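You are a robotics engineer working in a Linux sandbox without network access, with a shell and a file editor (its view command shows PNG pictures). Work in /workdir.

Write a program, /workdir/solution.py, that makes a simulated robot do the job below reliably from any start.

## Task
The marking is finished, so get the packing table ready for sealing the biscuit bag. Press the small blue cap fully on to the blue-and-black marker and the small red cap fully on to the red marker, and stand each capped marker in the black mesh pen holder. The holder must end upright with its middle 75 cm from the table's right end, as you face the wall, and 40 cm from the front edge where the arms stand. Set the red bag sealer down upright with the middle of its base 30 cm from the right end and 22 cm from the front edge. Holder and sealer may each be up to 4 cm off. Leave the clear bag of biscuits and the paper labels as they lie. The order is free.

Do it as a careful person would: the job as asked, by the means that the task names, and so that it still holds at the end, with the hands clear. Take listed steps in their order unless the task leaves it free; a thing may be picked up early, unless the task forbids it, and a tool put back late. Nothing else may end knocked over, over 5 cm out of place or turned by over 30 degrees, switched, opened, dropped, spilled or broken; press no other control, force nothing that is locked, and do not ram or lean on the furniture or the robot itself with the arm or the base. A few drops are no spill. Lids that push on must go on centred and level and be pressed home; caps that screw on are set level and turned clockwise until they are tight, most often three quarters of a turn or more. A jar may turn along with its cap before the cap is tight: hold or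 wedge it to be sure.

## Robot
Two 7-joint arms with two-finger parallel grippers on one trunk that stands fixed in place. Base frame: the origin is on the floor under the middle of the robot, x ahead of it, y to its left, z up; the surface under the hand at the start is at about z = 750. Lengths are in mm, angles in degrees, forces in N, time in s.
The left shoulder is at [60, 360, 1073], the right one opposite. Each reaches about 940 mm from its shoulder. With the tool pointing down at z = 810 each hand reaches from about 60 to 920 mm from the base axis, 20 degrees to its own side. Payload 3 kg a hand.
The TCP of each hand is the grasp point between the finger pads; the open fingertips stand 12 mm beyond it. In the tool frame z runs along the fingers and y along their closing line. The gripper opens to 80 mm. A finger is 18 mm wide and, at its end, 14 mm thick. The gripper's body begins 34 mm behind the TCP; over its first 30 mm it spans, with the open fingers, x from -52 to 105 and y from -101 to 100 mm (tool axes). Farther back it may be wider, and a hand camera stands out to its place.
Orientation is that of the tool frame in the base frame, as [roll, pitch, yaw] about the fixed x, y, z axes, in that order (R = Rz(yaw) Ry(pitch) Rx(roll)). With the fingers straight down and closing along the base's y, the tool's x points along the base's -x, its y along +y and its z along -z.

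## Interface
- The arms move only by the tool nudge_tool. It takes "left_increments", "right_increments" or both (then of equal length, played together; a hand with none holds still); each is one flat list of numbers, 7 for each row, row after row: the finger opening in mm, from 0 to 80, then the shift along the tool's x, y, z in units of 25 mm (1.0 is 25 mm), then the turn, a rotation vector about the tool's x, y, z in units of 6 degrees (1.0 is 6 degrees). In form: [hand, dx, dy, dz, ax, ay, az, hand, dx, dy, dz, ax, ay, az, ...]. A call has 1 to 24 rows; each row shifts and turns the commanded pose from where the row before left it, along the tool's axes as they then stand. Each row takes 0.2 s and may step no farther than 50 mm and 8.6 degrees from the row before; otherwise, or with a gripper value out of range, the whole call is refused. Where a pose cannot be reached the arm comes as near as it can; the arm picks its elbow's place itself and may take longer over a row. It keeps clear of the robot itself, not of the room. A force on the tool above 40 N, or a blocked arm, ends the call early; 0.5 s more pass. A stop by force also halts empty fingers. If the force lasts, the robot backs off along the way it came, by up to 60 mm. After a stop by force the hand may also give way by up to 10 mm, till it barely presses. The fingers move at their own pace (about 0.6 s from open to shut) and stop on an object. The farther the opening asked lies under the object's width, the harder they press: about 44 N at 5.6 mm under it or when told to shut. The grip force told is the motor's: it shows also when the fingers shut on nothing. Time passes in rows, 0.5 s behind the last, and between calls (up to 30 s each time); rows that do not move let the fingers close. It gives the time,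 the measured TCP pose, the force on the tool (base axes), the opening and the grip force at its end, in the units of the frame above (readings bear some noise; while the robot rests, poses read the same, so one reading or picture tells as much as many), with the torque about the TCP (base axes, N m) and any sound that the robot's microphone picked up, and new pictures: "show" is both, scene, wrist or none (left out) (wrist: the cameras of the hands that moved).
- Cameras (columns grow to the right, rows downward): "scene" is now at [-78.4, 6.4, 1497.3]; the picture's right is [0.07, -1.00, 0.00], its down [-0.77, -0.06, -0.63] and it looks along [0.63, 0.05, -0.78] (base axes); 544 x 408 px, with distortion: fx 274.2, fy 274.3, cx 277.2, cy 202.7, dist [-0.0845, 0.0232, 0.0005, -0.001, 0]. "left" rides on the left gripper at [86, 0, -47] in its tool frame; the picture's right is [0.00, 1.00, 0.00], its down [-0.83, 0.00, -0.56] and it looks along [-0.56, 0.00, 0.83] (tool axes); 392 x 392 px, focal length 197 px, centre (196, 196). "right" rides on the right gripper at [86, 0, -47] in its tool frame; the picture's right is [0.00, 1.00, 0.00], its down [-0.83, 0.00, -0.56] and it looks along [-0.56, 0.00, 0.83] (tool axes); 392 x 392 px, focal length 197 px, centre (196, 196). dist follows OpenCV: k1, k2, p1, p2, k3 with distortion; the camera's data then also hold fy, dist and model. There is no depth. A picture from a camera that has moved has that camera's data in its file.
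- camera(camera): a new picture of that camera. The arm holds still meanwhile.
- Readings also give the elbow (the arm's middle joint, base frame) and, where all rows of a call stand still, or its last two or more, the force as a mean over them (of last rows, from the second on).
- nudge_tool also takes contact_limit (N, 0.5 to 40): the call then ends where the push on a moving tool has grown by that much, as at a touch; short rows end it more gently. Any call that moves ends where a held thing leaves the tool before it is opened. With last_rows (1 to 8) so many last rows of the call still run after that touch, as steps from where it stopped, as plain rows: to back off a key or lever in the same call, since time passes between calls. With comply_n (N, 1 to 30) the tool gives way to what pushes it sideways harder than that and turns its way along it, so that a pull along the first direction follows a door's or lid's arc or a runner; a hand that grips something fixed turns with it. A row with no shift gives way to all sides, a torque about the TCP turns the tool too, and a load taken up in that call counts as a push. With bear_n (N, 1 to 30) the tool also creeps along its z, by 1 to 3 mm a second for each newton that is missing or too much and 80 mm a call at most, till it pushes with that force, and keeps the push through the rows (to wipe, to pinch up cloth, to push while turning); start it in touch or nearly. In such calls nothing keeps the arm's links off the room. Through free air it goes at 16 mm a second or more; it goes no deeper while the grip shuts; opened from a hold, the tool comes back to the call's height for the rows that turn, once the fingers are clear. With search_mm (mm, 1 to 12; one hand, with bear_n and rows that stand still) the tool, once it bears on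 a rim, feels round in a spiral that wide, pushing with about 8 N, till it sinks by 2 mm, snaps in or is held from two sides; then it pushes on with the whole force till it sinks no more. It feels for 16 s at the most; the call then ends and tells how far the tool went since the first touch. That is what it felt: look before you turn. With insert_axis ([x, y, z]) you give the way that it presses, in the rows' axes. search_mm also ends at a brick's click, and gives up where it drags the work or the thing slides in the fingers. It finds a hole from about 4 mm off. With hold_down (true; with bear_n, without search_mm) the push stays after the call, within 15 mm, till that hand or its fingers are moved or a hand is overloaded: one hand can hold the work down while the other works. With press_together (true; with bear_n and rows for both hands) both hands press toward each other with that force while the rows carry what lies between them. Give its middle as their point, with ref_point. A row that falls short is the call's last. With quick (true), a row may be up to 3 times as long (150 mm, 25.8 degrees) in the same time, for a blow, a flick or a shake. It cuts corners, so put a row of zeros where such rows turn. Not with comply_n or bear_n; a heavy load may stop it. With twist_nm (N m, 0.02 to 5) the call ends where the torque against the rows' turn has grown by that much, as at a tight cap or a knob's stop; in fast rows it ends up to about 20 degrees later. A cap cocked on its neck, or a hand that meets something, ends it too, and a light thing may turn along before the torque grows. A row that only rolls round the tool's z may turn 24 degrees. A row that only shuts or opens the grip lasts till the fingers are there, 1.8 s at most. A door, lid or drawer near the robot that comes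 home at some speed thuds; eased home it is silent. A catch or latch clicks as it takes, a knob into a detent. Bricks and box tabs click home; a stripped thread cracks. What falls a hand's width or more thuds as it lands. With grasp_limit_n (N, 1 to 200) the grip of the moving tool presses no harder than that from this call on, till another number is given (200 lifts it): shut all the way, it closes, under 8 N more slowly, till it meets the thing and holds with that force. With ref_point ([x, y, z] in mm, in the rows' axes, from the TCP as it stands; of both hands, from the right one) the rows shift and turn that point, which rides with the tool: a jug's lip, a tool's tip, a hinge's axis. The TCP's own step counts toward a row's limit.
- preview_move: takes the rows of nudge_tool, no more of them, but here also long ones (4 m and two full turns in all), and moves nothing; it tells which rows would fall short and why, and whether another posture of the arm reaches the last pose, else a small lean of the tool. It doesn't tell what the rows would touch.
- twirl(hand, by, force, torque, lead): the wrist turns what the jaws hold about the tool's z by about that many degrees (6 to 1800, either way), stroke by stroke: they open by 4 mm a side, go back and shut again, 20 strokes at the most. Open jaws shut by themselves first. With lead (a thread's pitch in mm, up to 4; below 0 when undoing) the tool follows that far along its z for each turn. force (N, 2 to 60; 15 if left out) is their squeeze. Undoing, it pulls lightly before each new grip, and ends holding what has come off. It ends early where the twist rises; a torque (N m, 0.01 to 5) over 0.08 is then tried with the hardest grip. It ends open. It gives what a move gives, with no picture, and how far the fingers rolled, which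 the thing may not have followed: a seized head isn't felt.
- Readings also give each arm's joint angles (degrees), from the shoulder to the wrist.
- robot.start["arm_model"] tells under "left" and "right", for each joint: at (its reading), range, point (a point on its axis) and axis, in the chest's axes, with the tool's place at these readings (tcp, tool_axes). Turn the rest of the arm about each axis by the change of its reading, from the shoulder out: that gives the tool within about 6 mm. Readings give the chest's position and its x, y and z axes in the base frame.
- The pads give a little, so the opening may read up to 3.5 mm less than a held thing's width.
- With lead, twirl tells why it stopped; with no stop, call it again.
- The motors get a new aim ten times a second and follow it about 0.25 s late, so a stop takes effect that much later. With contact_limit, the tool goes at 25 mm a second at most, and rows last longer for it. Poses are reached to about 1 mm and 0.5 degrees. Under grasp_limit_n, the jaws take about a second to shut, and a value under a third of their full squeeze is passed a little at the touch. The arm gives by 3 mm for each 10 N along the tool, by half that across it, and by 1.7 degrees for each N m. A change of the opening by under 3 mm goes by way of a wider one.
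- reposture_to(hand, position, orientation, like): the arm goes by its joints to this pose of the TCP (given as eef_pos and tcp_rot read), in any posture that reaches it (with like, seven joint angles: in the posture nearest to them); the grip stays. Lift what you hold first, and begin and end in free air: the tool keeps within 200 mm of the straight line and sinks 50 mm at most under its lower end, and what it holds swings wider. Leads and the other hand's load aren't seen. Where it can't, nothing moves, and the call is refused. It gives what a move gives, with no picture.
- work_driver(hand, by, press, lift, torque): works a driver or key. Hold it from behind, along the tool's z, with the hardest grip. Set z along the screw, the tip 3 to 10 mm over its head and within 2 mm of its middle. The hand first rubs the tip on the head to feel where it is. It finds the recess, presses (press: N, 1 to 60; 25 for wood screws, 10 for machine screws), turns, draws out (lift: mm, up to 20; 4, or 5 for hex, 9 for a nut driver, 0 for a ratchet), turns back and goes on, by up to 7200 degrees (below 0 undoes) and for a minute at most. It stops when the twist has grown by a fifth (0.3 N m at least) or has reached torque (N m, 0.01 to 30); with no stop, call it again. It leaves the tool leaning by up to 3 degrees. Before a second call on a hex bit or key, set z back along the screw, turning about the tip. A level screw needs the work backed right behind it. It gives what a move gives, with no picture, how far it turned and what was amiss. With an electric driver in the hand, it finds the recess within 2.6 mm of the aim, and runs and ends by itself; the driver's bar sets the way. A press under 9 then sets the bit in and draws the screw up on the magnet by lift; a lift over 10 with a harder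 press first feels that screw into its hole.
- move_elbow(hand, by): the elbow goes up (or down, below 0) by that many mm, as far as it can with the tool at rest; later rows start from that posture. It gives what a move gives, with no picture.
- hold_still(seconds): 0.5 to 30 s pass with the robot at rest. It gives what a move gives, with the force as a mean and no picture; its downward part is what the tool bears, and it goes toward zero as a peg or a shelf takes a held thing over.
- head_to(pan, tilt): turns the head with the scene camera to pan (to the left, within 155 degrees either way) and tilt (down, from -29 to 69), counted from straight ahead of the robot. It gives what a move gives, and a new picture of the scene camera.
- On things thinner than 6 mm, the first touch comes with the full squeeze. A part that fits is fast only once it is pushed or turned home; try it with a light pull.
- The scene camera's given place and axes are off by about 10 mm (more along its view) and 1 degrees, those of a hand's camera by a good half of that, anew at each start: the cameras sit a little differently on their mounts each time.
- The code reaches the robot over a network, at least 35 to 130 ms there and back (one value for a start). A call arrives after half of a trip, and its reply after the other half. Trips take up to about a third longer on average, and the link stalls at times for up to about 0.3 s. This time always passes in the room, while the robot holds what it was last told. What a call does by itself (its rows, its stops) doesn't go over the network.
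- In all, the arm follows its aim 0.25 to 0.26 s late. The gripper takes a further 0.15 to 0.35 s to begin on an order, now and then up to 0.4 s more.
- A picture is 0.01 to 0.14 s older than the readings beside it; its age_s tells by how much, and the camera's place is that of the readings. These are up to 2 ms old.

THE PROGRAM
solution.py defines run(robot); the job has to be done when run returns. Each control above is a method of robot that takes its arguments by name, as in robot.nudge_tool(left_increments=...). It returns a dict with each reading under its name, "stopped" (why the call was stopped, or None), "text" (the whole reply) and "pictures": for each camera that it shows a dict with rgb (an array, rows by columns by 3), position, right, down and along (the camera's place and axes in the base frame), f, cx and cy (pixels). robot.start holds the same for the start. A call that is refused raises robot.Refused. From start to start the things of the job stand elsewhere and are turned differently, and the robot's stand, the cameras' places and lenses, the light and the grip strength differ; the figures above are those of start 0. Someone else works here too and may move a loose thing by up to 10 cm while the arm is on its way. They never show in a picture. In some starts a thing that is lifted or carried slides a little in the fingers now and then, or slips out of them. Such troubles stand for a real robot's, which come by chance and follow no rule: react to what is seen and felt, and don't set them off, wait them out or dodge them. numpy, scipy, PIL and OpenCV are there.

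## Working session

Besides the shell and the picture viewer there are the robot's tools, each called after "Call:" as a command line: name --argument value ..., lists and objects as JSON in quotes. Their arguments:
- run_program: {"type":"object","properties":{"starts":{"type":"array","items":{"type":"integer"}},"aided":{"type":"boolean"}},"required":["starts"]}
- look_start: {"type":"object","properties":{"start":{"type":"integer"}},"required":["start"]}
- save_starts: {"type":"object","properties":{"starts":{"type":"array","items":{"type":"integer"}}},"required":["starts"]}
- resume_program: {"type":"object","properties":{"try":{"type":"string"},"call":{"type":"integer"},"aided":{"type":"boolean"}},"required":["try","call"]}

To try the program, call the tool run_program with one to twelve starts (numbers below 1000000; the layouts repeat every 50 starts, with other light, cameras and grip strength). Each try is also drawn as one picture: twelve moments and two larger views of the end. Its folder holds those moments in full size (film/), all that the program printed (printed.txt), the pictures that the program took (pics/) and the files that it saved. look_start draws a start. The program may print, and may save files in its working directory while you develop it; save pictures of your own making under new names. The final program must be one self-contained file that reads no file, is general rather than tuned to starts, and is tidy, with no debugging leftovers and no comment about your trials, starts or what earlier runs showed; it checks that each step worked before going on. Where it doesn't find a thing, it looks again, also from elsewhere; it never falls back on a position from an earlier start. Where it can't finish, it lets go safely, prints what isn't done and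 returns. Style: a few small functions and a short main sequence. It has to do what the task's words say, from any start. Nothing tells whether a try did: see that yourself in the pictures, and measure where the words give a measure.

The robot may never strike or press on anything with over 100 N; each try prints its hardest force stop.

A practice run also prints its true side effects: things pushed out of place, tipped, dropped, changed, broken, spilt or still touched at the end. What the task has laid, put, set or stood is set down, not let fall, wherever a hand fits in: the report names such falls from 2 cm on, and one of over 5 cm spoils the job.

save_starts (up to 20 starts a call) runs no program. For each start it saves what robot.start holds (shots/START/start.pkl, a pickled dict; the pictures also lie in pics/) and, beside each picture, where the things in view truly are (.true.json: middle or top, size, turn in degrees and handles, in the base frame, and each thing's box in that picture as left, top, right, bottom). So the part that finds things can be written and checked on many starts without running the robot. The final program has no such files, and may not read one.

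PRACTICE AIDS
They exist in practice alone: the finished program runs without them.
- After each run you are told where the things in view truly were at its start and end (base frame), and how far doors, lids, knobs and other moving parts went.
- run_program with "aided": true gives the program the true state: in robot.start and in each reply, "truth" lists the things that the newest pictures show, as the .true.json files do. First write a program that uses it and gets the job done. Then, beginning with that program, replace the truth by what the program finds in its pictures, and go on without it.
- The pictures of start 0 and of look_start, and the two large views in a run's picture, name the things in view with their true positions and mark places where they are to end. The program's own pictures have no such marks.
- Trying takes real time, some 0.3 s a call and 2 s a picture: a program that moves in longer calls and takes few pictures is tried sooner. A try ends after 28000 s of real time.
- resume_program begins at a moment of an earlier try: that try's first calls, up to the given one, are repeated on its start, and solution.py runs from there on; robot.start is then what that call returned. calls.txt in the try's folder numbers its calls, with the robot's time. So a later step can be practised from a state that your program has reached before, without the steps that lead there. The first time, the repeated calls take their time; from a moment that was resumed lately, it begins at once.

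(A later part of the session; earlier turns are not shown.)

Call:
run_program --starts '[70,71,72,73,74,75,76,77,78,79]'

```text
start 70: the program ran to its end; ended at 266 s after 143 calls; force stops 0; side effects: none; picture: runs/030_start70/film.png
truly, at the start (base frame, mm): mesh pen holder middle [661.0, 281.0, 796.0], turned 75.0 degrees; packing table top [690.0, 50.0, 750.0], turned -90.0 degrees; blue marker pen middle [405.0, 130.0, 755.0], turned -90.0 degrees; red marker pen middle [535.0, -200.0, 755.0], turned -90.0 degrees; bag sealer middle [730.0, -278.0, 789.0], turned -56.0 degrees; sealer arm middle [691.0, -220.0, 920.0], turned to 0.1 degrees (shut 0.0, open 70.0); red marker cap middle [570.0, -150.0, 763.0], turned -90.0 degrees; blue marker cap middle [600.0, 150.0, 763.0], turned -90.0 degrees; sticky label middle [570.0, 237.0, 752.0], turned -59.0 degrees; backing paper middle [570.0, 237.0, 750.0], turned -59.0 degrees; pillow biscuit middle [544.0, -56.0, 755.0], turned -102.0 degrees; chocolate tart middle [560.0, -32.0, 766.0], turned -33.0 degrees; pillow biscuit middle [569.0, -39.0, 755.0], turned -11.0 degrees; pillow biscuit middle [549.0, -36.0, 755.0], turned -68.0 degrees; pillow biscuit middle [584.0, -20.0, 755.0], turned -60.0 degrees; pillow biscuit middle [534.0, -6.0, 765.0], turned 32.0 degrees
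truly, at the end (base frame, mm): mesh pen holder middle [751.0, 128.0, 796.0], turned 75.0 degrees; packing table top [690.0, 50.0, 750.0], turned -90.0 degrees; blue marker pen middle [717.0, 109.0, 818.0], turned 158.0 degrees; red marker pen middle [731.0, 161.0, 818.0], turned -2.0 degrees; bag sealer middle [570.0, -319.0, 789.0], turned -57.0 degrees; sealer arm middle [532.0, -260.0, 920.0], turned to 0.1 degrees (shut 0.0, open 70.0); red marker cap middle [725.0, 175.0, 872.0], turned -50.0 degrees; sticky label middle [570.0, 237.0, 752.0], turned -59.0 degrees; blue marker cap middle [705.0, 101.0, 872.0], turned -98.0 degrees; pillow biscuit middle [544.0, -56.0, 755.0], turned -102.0 degrees; chocolate tart middle [560.0, -32.0, 766.0], turned -33.0 degrees; pillow biscuit middle [540.0, 16.0, 767.0], turned 23.0 degrees; pillow biscuit middle [509.0, 21.0, 755.0], turned -69.0 degrees; pillow biscuit middle [527.0, 15.0, 755.0], turned 16.0 degrees; chocolate tart middle [554.0, 18.0, 756.0], turned -72.0 degrees; pillow biscuit middle [584.0, -20.0, 755.0], turned -60.0 degrees
truly, parts that move: sealer arm turns from 0 (shut) to 70 (open) degrees: 0.1 at the start, 0 to 0.3 on the way, 0.1 at the end; sealer timer dial turns from 0 (shut) to 270 (open) degrees: 77.1 at the start, 77.1 to 77.1 on the way, 77.1 at the end
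The table is ready.
calls 143 pics 30 cpu 26

start 71: the program ran to its end; ended at 288 s after 155 calls; force stops 0; side effects: none; picture: runs/030_start71/film.png
truly, at the start (base frame, mm): mesh pen holder middle [630.0, 169.0, 796.0], turned -30.0 degrees; packing table top [640.0, 50.0, 750.0], turned -90.0 degrees; blue marker pen middle [355.0, 130.0, 755.0], turned -90.0 degrees; red marker pen middle [485.0, -200.0, 755.0], turned -90.0 degrees; bag sealer middle [723.0, -385.0, 789.0], turned -29.0 degrees; sealer arm middle [661.0, -351.0, 919.0], turned to 0.1 degrees (shut 0.0, open 70.0); red marker cap middle [520.0, -150.0, 763.0], turned -90.0 degrees; blue marker cap middle [550.0, 150.0, 763.0], turned -90.0 degrees; chocolate tart middle [510.0, -32.0, 766.0], turned -33.0 degrees; pillow biscuit middle [494.0, -56.0, 755.0], turned -102.0 degrees; sticky label middle [520.0, 237.0, 752.0], turned -59.0 degrees; backing paper middle [520.0, 237.0, 750.0], turned -59.0 degrees; pillow biscuit middle [484.0, -6.0, 765.0], turned 32.0 degrees; pillow biscuit middle [484.0, -17.0, 755.0], turned -3.0 degrees; pillow biscuit middle [534.0, -20.0, 755.0], turned -60.0 degrees; pillow biscuit middle [504.0, -10.0, 755.0], turned 20.0 degrees
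truly, at the end (base frame, mm): mesh pen holder middle [697.0, 133.0, 796.0], turned -30.0 degrees; packing table top [640.0, 50.0, 750.0], turned -90.0 degrees; blue marker pen middle [660.0, 123.0, 818.0], turned 167.0 degrees; red marker pen middle [687.0, 170.0, 818.0], turned -18.0 degrees; bag sealer middle [526.0, -321.0, 791.0], turned -29.0 degrees; sealer arm middle [463.0, -287.0, 920.0], turned to 0.6 degrees (shut 0.0, open 70.0); red marker cap middle [683.0, 185.0, 872.0], turned -64.0 degrees; sticky label middle [520.0, 237.0, 752.0], turned -59.0 degrees; sealer timer dial middle [639.0, -383.0, 785.0], turned to 77.1 degrees (shut 0.0, open 270.0); pillow biscuit middle [490.0, 16.0, 767.0], turned 23.0 degrees; pillow biscuit middle [459.0, 21.0, 755.0], turned -69.0 degrees; chocolate tart middle [504.0, 18.0, 756.0], turned -72.0 degrees; pillow biscuit middle [477.0, 15.0, 755.0], turned 16.0 degrees; pillow biscuit middle [484.0, -6.0, 765.0], turned 32.0 degrees; chocolate tart middle [510.0, -32.0, 766.0], turned -33.0 degrees; pillow biscuit middle [494.0, -56.0, 755.0], turned -102.0 degrees
truly, parts that move: sealer arm turns from 0 (shut) to 70 (open) degrees: 0.1 at the start, -0 to 1 on the way, 0.6 at the end; sealer timer dial turns from 0 (shut) to 270 (open) degrees: 77.1 at the start, 77.1 to 77.1 on the way, 77.1 at the end
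103 miss (0, 0) 20.7 F [-1.   0.1  1.9]
109 miss (0, 2) 21.6 F [ 0.6  0.7 -0.8]
The table is ready.
calls 155 pics 30 cpu 29

start 72: the program ran to its end; ended at 283 s after 148 calls; force stops 0; side effects: none; picture: runs/030_start72/film.png
truly, at the start (base frame, mm): mesh pen holder middle [680.0, 300.0, 796.0], turned 39.0 degrees; packing table top [690.0, 50.0, 750.0], turned -90.0 degrees; blue marker pen middle [405.0, 130.0, 755.0], turned -90.0 degrees; red marker pen middle [535.0, -200.0, 755.0], turned -90.0 degrees; bag sealer middle [776.0, -225.0, 789.0], turned -45.0 degrees; sealer arm middle [726.0, -175.0, 920.0], turned to 0.1 degrees (shut 0.0, open 70.0); red marker cap middle [570.0, -150.0, 763.0], turned -90.0 degrees; chocolate tart middle [560.0, -32.0, 766.0], turned -33.0 degrees; blue marker cap middle [600.0, 150.0, 763.0], turned -90.0 degrees; pillow biscuit middle [544.0, -56.0, 755.0], turned -102.0 degrees; sticky label middle [570.0, 237.0, 752.0], turned -59.0 degrees; pillow biscuit middle [584.0, -20.0, 755.0], turned -60.0 degrees; pillow biscuit middle [534.0, -6.0, 765.0], turned 32.0 degrees; pillow biscuit middle [554.0, -10.0, 755.0], turned 20.0 degrees; pillow biscuit middle [534.0, -17.0, 755.0], turned -3.0 degrees; pillow biscuit middle [572.0, -5.0, 755.0], turned -2.0 degrees
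truly, at the end (base frame, mm): mesh pen holder middle [748.0, 133.0, 796.0], turned 39.0 degrees; packing table top [690.0, 50.0, 750.0], turned -90.0 degrees; blue marker pen middle [709.0, 137.0, 818.0], turned 146.0 degrees; red marker pen middle [751.0, 172.0, 818.0], turned -8.0 degrees; bag sealer middle [573.0, -322.0, 789.0], turned -45.0 degrees; sealer arm middle [523.0, -273.0, 920.0], turned to -0.0 degrees (shut 0.0, open 70.0); blue marker cap middle [695.0, 138.0, 872.0], turned -103.0 degrees; sticky label middle [570.0, 237.0, 752.0], turned -59.0 degrees; red marker cap middle [755.0, 186.0, 872.0], turned -55.0 degrees; pillow biscuit middle [544.0, -56.0, 755.0], turned -102.0 degrees; pillow biscuit middle [540.0, 16.0, 767.0], turned 23.0 degrees; chocolate tart middle [560.0, -32.0, 766.0], turned -33.0 degrees; pillow biscuit middle [509.0, 21.0, 755.0], turned -69.0 degrees; pillow biscuit middle [527.0, 15.0, 755.0], turned 16.0 degrees; chocolate tart middle [554.0, 18.0, 756.0], turned -72.0 degrees
truly, parts that move: sealer arm turns from 0 (shut) to 70 (open) degrees: 0.1 at the start, -0 to 0.1 on the way, -0 at the end; sealer timer dial turns from 0 (shut) to 270 (open) degrees: 77.1 at the start, 77.1 to 77.1 on the way, 77.1 at the end
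The table is ready.
calls 148 pics 30 cpu 24

start 73: the program ran to its end; ended at 272 s after 144 calls; force stops 0; side effects: none; picture: runs/030_start73/film.png
truly, at the start (base frame, mm): mesh pen holder middle [693.0, 219.0, 796.0], turned 114.0 degrees; packing table top [690.0, 50.0, 750.0], turned -90.0 degrees; blue marker pen middle [405.0, 130.0, 755.0], turned -90.0 degrees; red marker pen middle [535.0, -200.0, 755.0], turned -90.0 degrees; bag sealer middle [703.0, -344.0, 789.0], turned -97.0 degrees; sealer arm middle [712.0, -274.0, 919.0], turned to 0.1 degrees (shut 0.0, open 70.0); red marker cap middle [570.0, -150.0, 763.0], turned -90.0 degrees; pillow biscuit middle [544.0, -56.0, 755.0], turned -102.0 degrees; chocolate tart middle [560.0, -32.0, 766.0], turned -33.0 degrees; blue marker cap middle [600.0, 150.0, 763.0], turned -90.0 degrees; pillow biscuit middle [549.0, -36.0, 755.0], turned -68.0 degrees; sticky label middle [570.0, 237.0, 752.0], turned -59.0 degrees; backing paper middle [570.0, 237.0, 750.0], turned -59.0 degrees; pillow biscuit middle [534.0, -6.0, 765.0], turned 32.0 degrees; pillow biscuit middle [534.0, -17.0, 755.0], turned -3.0 degrees; pillow biscuit middle [584.0, -20.0, 755.0], turned -60.0 degrees
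truly, at the end (base frame, mm): mesh pen holder middle [748.0, 138.0, 796.0], turned 115.0 degrees; packing table top [690.0, 50.0, 750.0], turned -90.0 degrees; blue marker pen middle [734.0, 101.0, 818.0], turned 171.0 degrees; red marker pen middle [762.0, 175.0, 818.0], turned -18.0 degrees; bag sealer middle [569.0, -323.0, 789.0], turned -97.0 degrees; sealer arm middle [578.0, -253.0, 920.0], turned to 0.0 degrees (shut 0.0, open 70.0); sticky label middle [570.0, 237.0, 752.0], turned -59.0 degrees; red marker cap middle [766.0, 189.0, 872.0], turned -70.0 degrees; blue marker cap middle [729.0, 88.0, 872.0], turned -87.0 degrees; sealer timer dial middle [552.0, -450.0, 780.0], turned to 77.1 degrees (shut 0.0, open 270.0); pillow biscuit middle [540.0, 16.0, 767.0], turned 23.0 degrees; pillow biscuit middle [509.0, 21.0, 755.0], turned -69.0 degrees; pillow biscuit middle [544.0, -56.0, 755.0], turned -102.0 degrees; chocolate tart middle [560.0, -32.0, 766.0], turned -33.0 degrees; pillow biscuit middle [527.0, 15.0, 755.0], turned 16.0 degrees; chocolate tart middle [554.0, 18.0, 756.0], turned -72.0 degrees
truly, parts that move: sealer arm turns from 0 (shut) to 70 (open) degrees: 0.1 at the start, -0 to 0.2 on the way, 0 at the end; sealer timer dial turns from 0 (shut) to 270 (open) degrees: 77.1 at the start, 77.1 to 77.1 on the way, 77.1 at the end; sealer switch pin slides from 0 (shut) to 5 (open) mm: -0 at the start, -0 to -0 on the way, -0 at the end
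The table is ready.
calls 144 pics 30 cpu 27

start 74: the program ran to its end; ended at 255 s after 131 calls; force stops 0; side effects: none; picture: runs/030_start74/film.png
truly, at the start (base frame, mm): mesh pen holder middle [641.0, 243.0, 796.0], turned 148.0 degrees; packing table top [640.0, 100.0, 750.0], turned -90.0 degrees; blue marker pen middle [355.0, 180.0, 755.0], turned -90.0 degrees; red marker pen middle [485.0, -150.0, 755.0], turned -90.0 degrees; bag sealer middle [727.0, -267.0, 789.0], turned -70.0 degrees; sealer arm middle [702.0, -201.0, 920.0], turned to 0.0 degrees (shut 0.0, open 70.0); red marker cap middle [520.0, -100.0, 763.0], turned -90.0 degrees; blue marker cap middle [550.0, 200.0, 763.0], turned -90.0 degrees; chocolate tart middle [510.0, 18.0, 766.0], turned -33.0 degrees; pillow biscuit middle [494.0, -6.0, 755.0], turned -102.0 degrees; sticky label middle [520.0, 287.0, 752.0], turned -59.0 degrees; backing paper middle [520.0, 287.0, 750.0], turned -59.0 degrees; pillow biscuit middle [499.0, 14.0, 755.0], turned -68.0 degrees; pillow biscuit middle [534.0, 30.0, 755.0], turned -60.0 degrees; pillow biscuit middle [484.0, 44.0, 765.0], turned 32.0 degrees; pillow biscuit middle [484.0, 33.0, 755.0], turned -3.0 degrees
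truly, at the end (base frame, mm): mesh pen holder middle [697.0, 187.0, 796.0], turned 148.0 degrees; packing table top [640.0, 100.0, 750.0], turned -90.0 degrees; blue marker pen middle [660.0, 178.0, 818.0], turned 176.0 degrees; red marker pen middle [690.0, 224.0, 818.0], turned -13.0 degrees; bag sealer middle [519.0, -265.0, 789.0], turned -70.0 degrees; sealer arm middle [495.0, -199.0, 920.0], turned to -0.0 degrees (shut 0.0, open 70.0); blue marker cap middle [645.0, 175.0, 871.0], turned -85.0 degrees; red marker cap middle [685.0, 239.0, 871.0], turned -67.0 degrees; sticky label middle [520.0, 287.0, 752.0], turned -59.0 degrees; sealer timer dial middle [564.0, -385.0, 780.0], turned to 77.1 degrees (shut 0.0, open 270.0); pillow biscuit middle [490.0, 66.0, 767.0], turned 23.0 degrees; pillow biscuit middle [459.0, 71.0, 755.0], turned -69.0 degrees; chocolate tart middle [504.0, 68.0, 756.0], turned -72.0 degrees; pillow biscuit middle [477.0, 65.0, 755.0], turned 16.0 degrees; pillow biscuit middle [484.0, 44.0, 765.0], turned 32.0 degrees; pillow biscuit middle [482.0, 50.0, 755.0], turned 27.0 degrees
truly, parts that move: sealer arm turns from 0 (shut) to 70 (open) degrees: 0 at the start, 0 to 0.1 on the way, -0 at the end; sealer timer dial turns from 0 (shut) to 270 (open) degrees: 77.1 at the start, 77.1 to 77.1 on the way, 77.1 at the end
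The table is ready.
calls 131 pics 30 cpu 28

start 75: the program ran to its end; ended at 261 s after 141 calls; force stops 0; side effects: none; picture: runs/030_start75/film.png
truly, at the start (base frame, mm): mesh pen holder middle [602.0, 327.0, 796.0], turned -33.0 degrees; packing table top [640.0, 50.0, 750.0], turned -90.0 degrees; blue marker pen middle [355.0, 130.0, 755.0], turned -90.0 degrees; red marker pen middle [485.0, -200.0, 755.0], turned -90.0 degrees; bag sealer middle [670.0, -323.0, 789.0], turned -92.0 degrees; sealer arm middle [672.0, -253.0, 920.0], turned to -0.0 degrees (shut 0.0, open 70.0); red marker cap middle [520.0, -150.0, 763.0], turned -90.0 degrees; sticky label middle [520.0, 237.0, 752.0], turned -59.0 degrees; backing paper middle [520.0, 237.0, 750.0], turned -59.0 degrees; blue marker cap middle [550.0, 150.0, 763.0], turned -90.0 degrees; pillow biscuit middle [494.0, -56.0, 755.0], turned -102.0 degrees; chocolate tart middle [510.0, -32.0, 766.0], turned -33.0 degrees; pillow biscuit middle [499.0, -36.0, 755.0], turned -68.0 degrees; pillow biscuit middle [534.0, -20.0, 755.0], turned -60.0 degrees; pillow biscuit middle [484.0, -6.0, 765.0], turned 32.0 degrees; pillow biscuit middle [484.0, -17.0, 755.0], turned -3.0 degrees
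truly, at the end (base frame, mm): mesh pen holder middle [698.0, 130.0, 796.0], turned -33.0 degrees; packing table top [640.0, 50.0, 750.0], turned -90.0 degrees; blue marker pen middle [661.0, 122.0, 818.0], turned 166.0 degrees; red marker pen middle [690.0, 168.0, 818.0], turned -15.0 degrees; bag sealer middle [521.0, -326.0, 789.0], turned -92.0 degrees; sealer arm middle [523.0, -255.0, 919.0], turned to 0.1 degrees (shut 0.0, open 70.0); red marker cap middle [687.0, 183.0, 872.0], turned -70.0 degrees; sticky label middle [520.0, 237.0, 752.0], turned -59.0 degrees; sealer timer dial middle [516.0, -454.0, 780.0], turned to 77.1 degrees (shut 0.0, open 270.0); pillow biscuit middle [490.0, 16.0, 767.0], turned 23.0 degrees; pillow biscuit middle [459.0, 21.0, 755.0], turned -69.0 degrees; chocolate tart middle [504.0, 18.0, 756.0], turned -72.0 degrees; pillow biscuit middle [477.0, 15.0, 755.0], turned 16.0 degrees; pillow biscuit middle [484.0, -6.0, 765.0], turned 32.0 degrees; chocolate tart middle [510.0, -32.0, 766.0], turned -33.0 degrees
truly, parts that move: sealer arm turns from 0 (shut) to 70 (open) degrees: -0 at the start, -0 to 0.1 on the way, 0.1 at the end; sealer timer dial turns from 0 (shut) to 270 (open) degrees: 77.1 at the start, 77.1 to 77.1 on the way, 77.1 at the end; sealer switch pin slides from 0 (shut) to 5 (open) mm: -0 at the start, -0 to -0 on the way, -0 at the end
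The table is ready.
calls 141 pics 30 cpu 24

start 76: the program ran to its end; ended at 268 s after 135 calls; force stops 0; side effects: none; picture: runs/030_start76/film.png
truly, at the start (base frame, mm): mesh pen holder middle [730.0, 246.0, 796.0], turned -115.0 degrees; packing table top [740.0, 50.0, 750.0], turned -90.0 degrees; blue marker pen middle [455.0, 130.0, 755.0], turned -90.0 degrees; red marker pen middle [585.0, -200.0, 755.0], turned -90.0 degrees; bag sealer middle [765.0, -213.0, 789.0], turned 99.0 degrees; sticky label middle [620.0, 237.0, 752.0], turned -59.0 degrees; backing paper middle [620.0, 237.0, 750.0], turned -59.0 degrees; blue marker cap middle [650.0, 150.0, 763.0], turned -90.0 degrees; sealer arm middle [776.0, -282.0, 919.0], turned to 0.2 degrees (shut 0.0, open 70.0); pillow biscuit middle [590.0, 16.0, 767.0], turned 23.0 degrees; pillow biscuit middle [559.0, 20.0, 755.0], turned -69.0 degrees; chocolate tart middle [604.0, 18.0, 756.0], turned -72.0 degrees; pillow biscuit middle [577.0, 15.0, 755.0], turned 16.0 degrees; pillow biscuit middle [584.0, -6.0, 765.0], turned 32.0 degrees; pillow biscuit middle [582.0, 0.0, 755.0], turned 27.0 degrees; pillow biscuit middle [637.0, 4.0, 755.0], turned -52.0 degrees
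truly, at the end (base frame, mm): mesh pen holder middle [797.0, 134.0, 796.0], turned -115.0 degrees; packing table top [740.0, 50.0, 750.0], turned -90.0 degrees; blue marker pen middle [760.0, 120.0, 818.0], turned 168.0 degrees; red marker pen middle [783.0, 170.0, 818.0], turned -7.0 degrees; bag sealer middle [615.0, -309.0, 790.0], turned 99.0 degrees; sealer arm middle [629.0, -376.0, 920.0], turned to 1.0 degrees (shut 0.0, open 70.0); sealer timer dial middle [594.0, -183.0, 780.0], turned to 77.1 degrees (shut 0.0, open 270.0); sticky label middle [620.0, 237.0, 752.0], turned -59.0 degrees; red marker cap middle [779.0, 184.0, 872.0], turned -60.0 degrees; blue marker cap middle [746.0, 116.0, 872.0], turned -78.0 degrees; pillow biscuit middle [594.0, -56.0, 755.0], turned -102.0 degrees; chocolate tart middle [610.0, -32.0, 766.0], turned -33.0 degrees; pillow biscuit middle [559.0, 20.0, 755.0], turned -69.0 degrees; pillow biscuit middle [590.0, 16.0, 767.0], turned 23.0 degrees
truly, parts that move: sealer arm turns from 0 (shut) to 70 (open) degrees: 0.2 at the start, -0 to 1 on the way, 1 at the end; sealer timer dial turns from 0 (shut) to 270 (open) degrees: 77.1 at the start, 77.1 to 77.1 on the way, 77.1 at the end; sealer switch pin slides from 0 (shut) to 5 (open) mm: -0 at the start, -0 to -0 on the way, -0 at the end
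The table is ready.
calls 135 pics 30 cpu 31

start 77: the program ran to its end; ended at 299 s after 147 calls; force stops 0; side effects: none; picture: runs/030_start77/film.png
truly, at the start (base frame, mm): mesh pen holder middle [611.0, 333.0, 796.0], turned -155.0 degrees; packing table top [640.0, 100.0, 750.0], turned -90.0 degrees; blue marker pen middle [355.0, 180.0, 755.0], turned -90.0 degrees; red marker pen middle [485.0, -150.0, 755.0], turned -90.0 degrees; bag sealer middle [670.0, -178.0, 789.0], turned -60.0 degrees; sealer arm middle [635.0, -117.0, 920.0], turned to 0.1 degrees (shut 0.0, open 70.0); red marker cap middle [520.0, -100.0, 763.0], turned -90.0 degrees; blue marker cap middle [550.0, 200.0, 763.0], turned -90.0 degrees; sticky label middle [520.0, 287.0, 752.0], turned -59.0 degrees; backing paper middle [520.0, 287.0, 750.0], turned -59.0 degrees; chocolate tart middle [510.0, 18.0, 766.0], turned -33.0 degrees; pillow biscuit middle [519.0, 11.0, 755.0], turned -11.0 degrees; pillow biscuit middle [494.0, -6.0, 755.0], turned -102.0 degrees; pillow biscuit middle [534.0, 30.0, 755.0], turned -60.0 degrees; pillow biscuit middle [490.0, 66.0, 767.0], turned 23.0 degrees; biscuit bag middle [557.0, 51.0, 755.0]
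truly, at the end (base frame, mm): mesh pen holder middle [700.0, 184.0, 796.0], turned -154.0 degrees; packing table top [640.0, 100.0, 750.0], turned -90.0 degrees; blue marker pen middle [689.0, 148.0, 818.0], turned -165.0 degrees; red marker pen middle [714.0, 221.0, 818.0], turned -17.0 degrees; bag sealer middle [524.0, -274.0, 789.0], turned -60.0 degrees; sealer arm middle [489.0, -213.0, 919.0], turned to 0.2 degrees (shut 0.0, open 70.0); red marker cap middle [716.0, 235.0, 873.0], turned -70.0 degrees; sticky label middle [520.0, 287.0, 752.0], turned -59.0 degrees; sealer timer dial middle [587.0, -385.0, 780.0], turned to 77.1 degrees (shut 0.0, open 270.0); pillow biscuit middle [490.0, 66.0, 767.0], turned 23.0 degrees; pillow biscuit middle [459.0, 71.0, 755.0], turned -69.0 degrees; chocolate tart middle [504.0, 68.0, 756.0], turned -72.0 degrees; pillow biscuit middle [477.0, 65.0, 755.0], turned 16.0 degrees; pillow biscuit middle [484.0, 44.0, 765.0], turned 32.0 degrees; pillow biscuit middle [538.0, 54.0, 755.0], turned -52.0 degrees; pillow biscuit middle [522.0, 45.0, 755.0], turned -2.0 degrees
truly, parts that move: sealer arm turns from 0 (shut) to 70 (open) degrees: 0.1 at the start, -0 to 0.2 on the way, 0.2 at the end; sealer timer dial turns from 0 (shut) to 270 (open) degrees: 77.1 at the start, 77.1 to 77.1 on the way, 77.1 at the end
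The table is ready.
calls 147 pics 31 cpu 33

start 78: the program ran to its end; ended at 263 s after 133 calls; force stops 0; side effects: none; picture: runs/030_start78/film.png
truly, at the start (base frame, mm): mesh pen holder middle [728.0, 167.0, 796.0], turned 18.0 degrees; packing table top [740.0, 50.0, 750.0], turned -90.0 degrees; blue marker pen middle [455.0, 130.0, 755.0], turned -90.0 degrees; red marker pen middle [585.0, -200.0, 755.0], turned -90.0 degrees; bag sealer middle [743.0, -405.0, 789.0], turned -96.0 degrees; sealer arm middle [750.0, -335.0, 919.0], turned to 0.1 degrees (shut 0.0, open 70.0); red marker cap middle [620.0, -150.0, 763.0], turned -90.0 degrees; blue marker cap middle [650.0, 150.0, 763.0], turned -90.0 degrees; sticky label middle [620.0, 237.0, 752.0], turned -59.0 degrees; pillow biscuit middle [594.0, -56.0, 755.0], turned -102.0 degrees; pillow biscuit middle [590.0, 16.0, 767.0], turned 23.0 degrees; chocolate tart middle [610.0, -32.0, 766.0], turned -33.0 degrees; chocolate tart middle [604.0, 18.0, 756.0], turned -72.0 degrees; pillow biscuit middle [599.0, -36.0, 755.0], turned -68.0 degrees; pillow biscuit middle [584.0, -6.0, 765.0], turned 32.0 degrees; pillow biscuit middle [559.0, 20.0, 755.0], turned -69.0 degrees
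truly, at the end (base frame, mm): mesh pen holder middle [800.0, 131.0, 796.0], turned 18.0 degrees; packing table top [740.0, 50.0, 750.0], turned -90.0 degrees; blue marker pen middle [766.0, 148.0, 818.0], turned -170.0 degrees; red marker pen middle [782.0, 96.0, 818.0], turned -33.0 degrees; bag sealer middle [618.0, -322.0, 789.0], turned -97.0 degrees; sealer arm middle [626.0, -252.0, 920.0], turned to -0.0 degrees (shut 0.0, open 70.0); sticky label middle [620.0, 237.0, 752.0], turned -59.0 degrees; blue marker cap middle [752.0, 155.0, 872.0], turned -65.0 degrees; sealer timer dial middle [603.0, -449.0, 780.0], turned to 77.1 degrees (shut 0.0, open 270.0); pillow biscuit middle [594.0, -56.0, 755.0], turned -102.0 degrees; red marker cap middle [776.0, 83.0, 872.0], turned -80.0 degrees; chocolate tart middle [610.0, -32.0, 766.0], turned -33.0 degrees; pillow biscuit middle [559.0, 20.0, 755.0], turned -69.0 degrees; pillow biscuit middle [590.0, 16.0, 767.0], turned 23.0 degrees
truly, parts that move: sealer arm turns from 0 (shut) to 70 (open) degrees: 0.1 at the start, -0 to 0.6 on the way, -0 at the end; sealer timer dial turns from 0 (shut) to 270 (open) degrees: 77.1 at the start, 77.1 to 77.1 on the way, 77.1 at the end; sealer switch pin slides from 0 (shut) to 5 (open) mm: -0 at the start, -0 to -0 on the way, -0 at the end
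The table is ready.
calls 133 pics 30 cpu 27

start 79: the program ran to its end; ended at 289 s after 151 calls; force stops 0; side effects: none; picture: runs/030_start79/film.png
truly, at the start (base frame, mm): mesh pen holder middle [704.0, 276.0, 796.0], turned 8.0 degrees; packing table top [740.0, 50.0, 750.0], turned -90.0 degrees; blue marker pen middle [455.0, 130.0, 755.0], turned -90.0 degrees; red marker pen middle [585.0, -200.0, 755.0], turned -90.0 degrees; bag sealer middle [735.0, -214.0, 789.0], turned -108.0 degrees; sealer arm middle [756.0, -147.0, 919.0], turned to 0.1 degrees (shut 0.0, open 70.0); sticky label middle [620.0, 237.0, 752.0], turned -59.0 degrees; blue marker cap middle [650.0, 150.0, 763.0], turned -90.0 degrees; red marker cap middle [620.0, -150.0, 763.0], turned -90.0 degrees; pillow biscuit middle [559.0, 20.0, 755.0], turned -69.0 degrees; pillow biscuit middle [590.0, 16.0, 767.0], turned 23.0 degrees; pillow biscuit middle [577.0, 15.0, 755.0], turned 16.0 degrees; chocolate tart middle [604.0, 18.0, 756.0], turned -72.0 degrees; pillow biscuit middle [584.0, -6.0, 765.0], turned 32.0 degrees
truly, at the end (base frame, mm): mesh pen holder middle [801.0, 130.0, 796.0], turned 8.0 degrees; packing table top [740.0, 50.0, 750.0], turned -90.0 degrees; blue marker pen middle [771.0, 153.0, 818.0], turned -177.0 degrees; red marker pen middle [778.0, 99.0, 818.0], turned -16.0 degrees; bag sealer middle [617.0, -328.0, 789.0], turned -108.0 degrees; sealer arm middle [639.0, -261.0, 920.0], turned to 0.1 degrees (shut 0.0, open 70.0); sticky label middle [620.0, 237.0, 752.0], turned -59.0 degrees; blue marker cap middle [758.0, 162.0, 872.0], turned -75.0 degrees; sealer timer dial middle [577.0, -450.0, 780.0], turned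 to 77.1 degrees (shut 0.0, open 270.0); red marker cap middle [770.0, 87.0, 872.0], turned -59.0 degrees; pillow biscuit middle [594.0, -56.0, 755.0], turned -102.0 degrees; chocolate tart middle [610.0, -32.0, 766.0], turned -33.0 degrees; pillow biscuit middle [559.0, 20.0, 755.0], turned -69.0 degrees; pillow biscuit middle [590.0, 16.0, 767.0], turned 23.0 degrees
truly, parts that move: sealer arm turns from 0 (shut) to 70 (open) degrees: 0.1 at the start, -0 to 0.2 on the way, 0.1 at the end; sealer timer dial turns from 0 (shut) to 270 (open) degrees: 77.1 at the start, 77.1 to 77.1 on the way, 77.1 at the end; sealer switch pin slides from 0 (shut) to 5 (open) mm: -0 at the start, -0 to -0 on the way, -0 at the end
57 miss (0, 0) 19.6 F [ 1.1  0.3 -0.4]
61 miss (0, 2) 22.3 F [ 1.  -0.8 -0.5]
The table is ready.
calls 151 pics 30 cpu 25
```

```bash
cd /workdir; ls dev; wc -l dev/p*.py solution.py; cat dev/build.sh
```

```text
build.sh
c_find.py
c_hold.py
c_sight.py
c_survey.py
calfit.py
calls.py
data.py
e1.py
e2.py
e3.py
e4.py
e5.py
e6.py
e7.py
e8.py
ed.py
faults.py
geo2.py
kin.py
lib0.py
mont.py
moved.py
p1_see.py
p2_arm.py
p3_job.py
padfit.py
replay.py
sealgeo.py
t_cap.py
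t_false.py
t_find.py
t_h2.py
t_hold.py
t_in.py
t_insp.py
t_meas.py
t_moved.py
t_pad.py
t_pics.py
t_s2.py
t_seal.py
t_seal2.py
t_survey.py
t_table.py
t_top.py
t_touch.py
tail.py
tmp_a.py
tmp_b.py
tmp_e.py
track.py
util.py
x1.py
x2.py
x3.py
x_survey.py
   481 dev/p1_see.py
   235 dev/p2_arm.py
   595 dev/p3_job.py
    17 dev/padfit.py
  1445 solution.py
  2773 total
cd /workdir; cat dev/p1_see.py dev/p2_arm.py dev/p3_job.py dev/tail.py > solution.py; python -m pyflakes solution.py 2>/dev/null | head; python -c "import solution"
```

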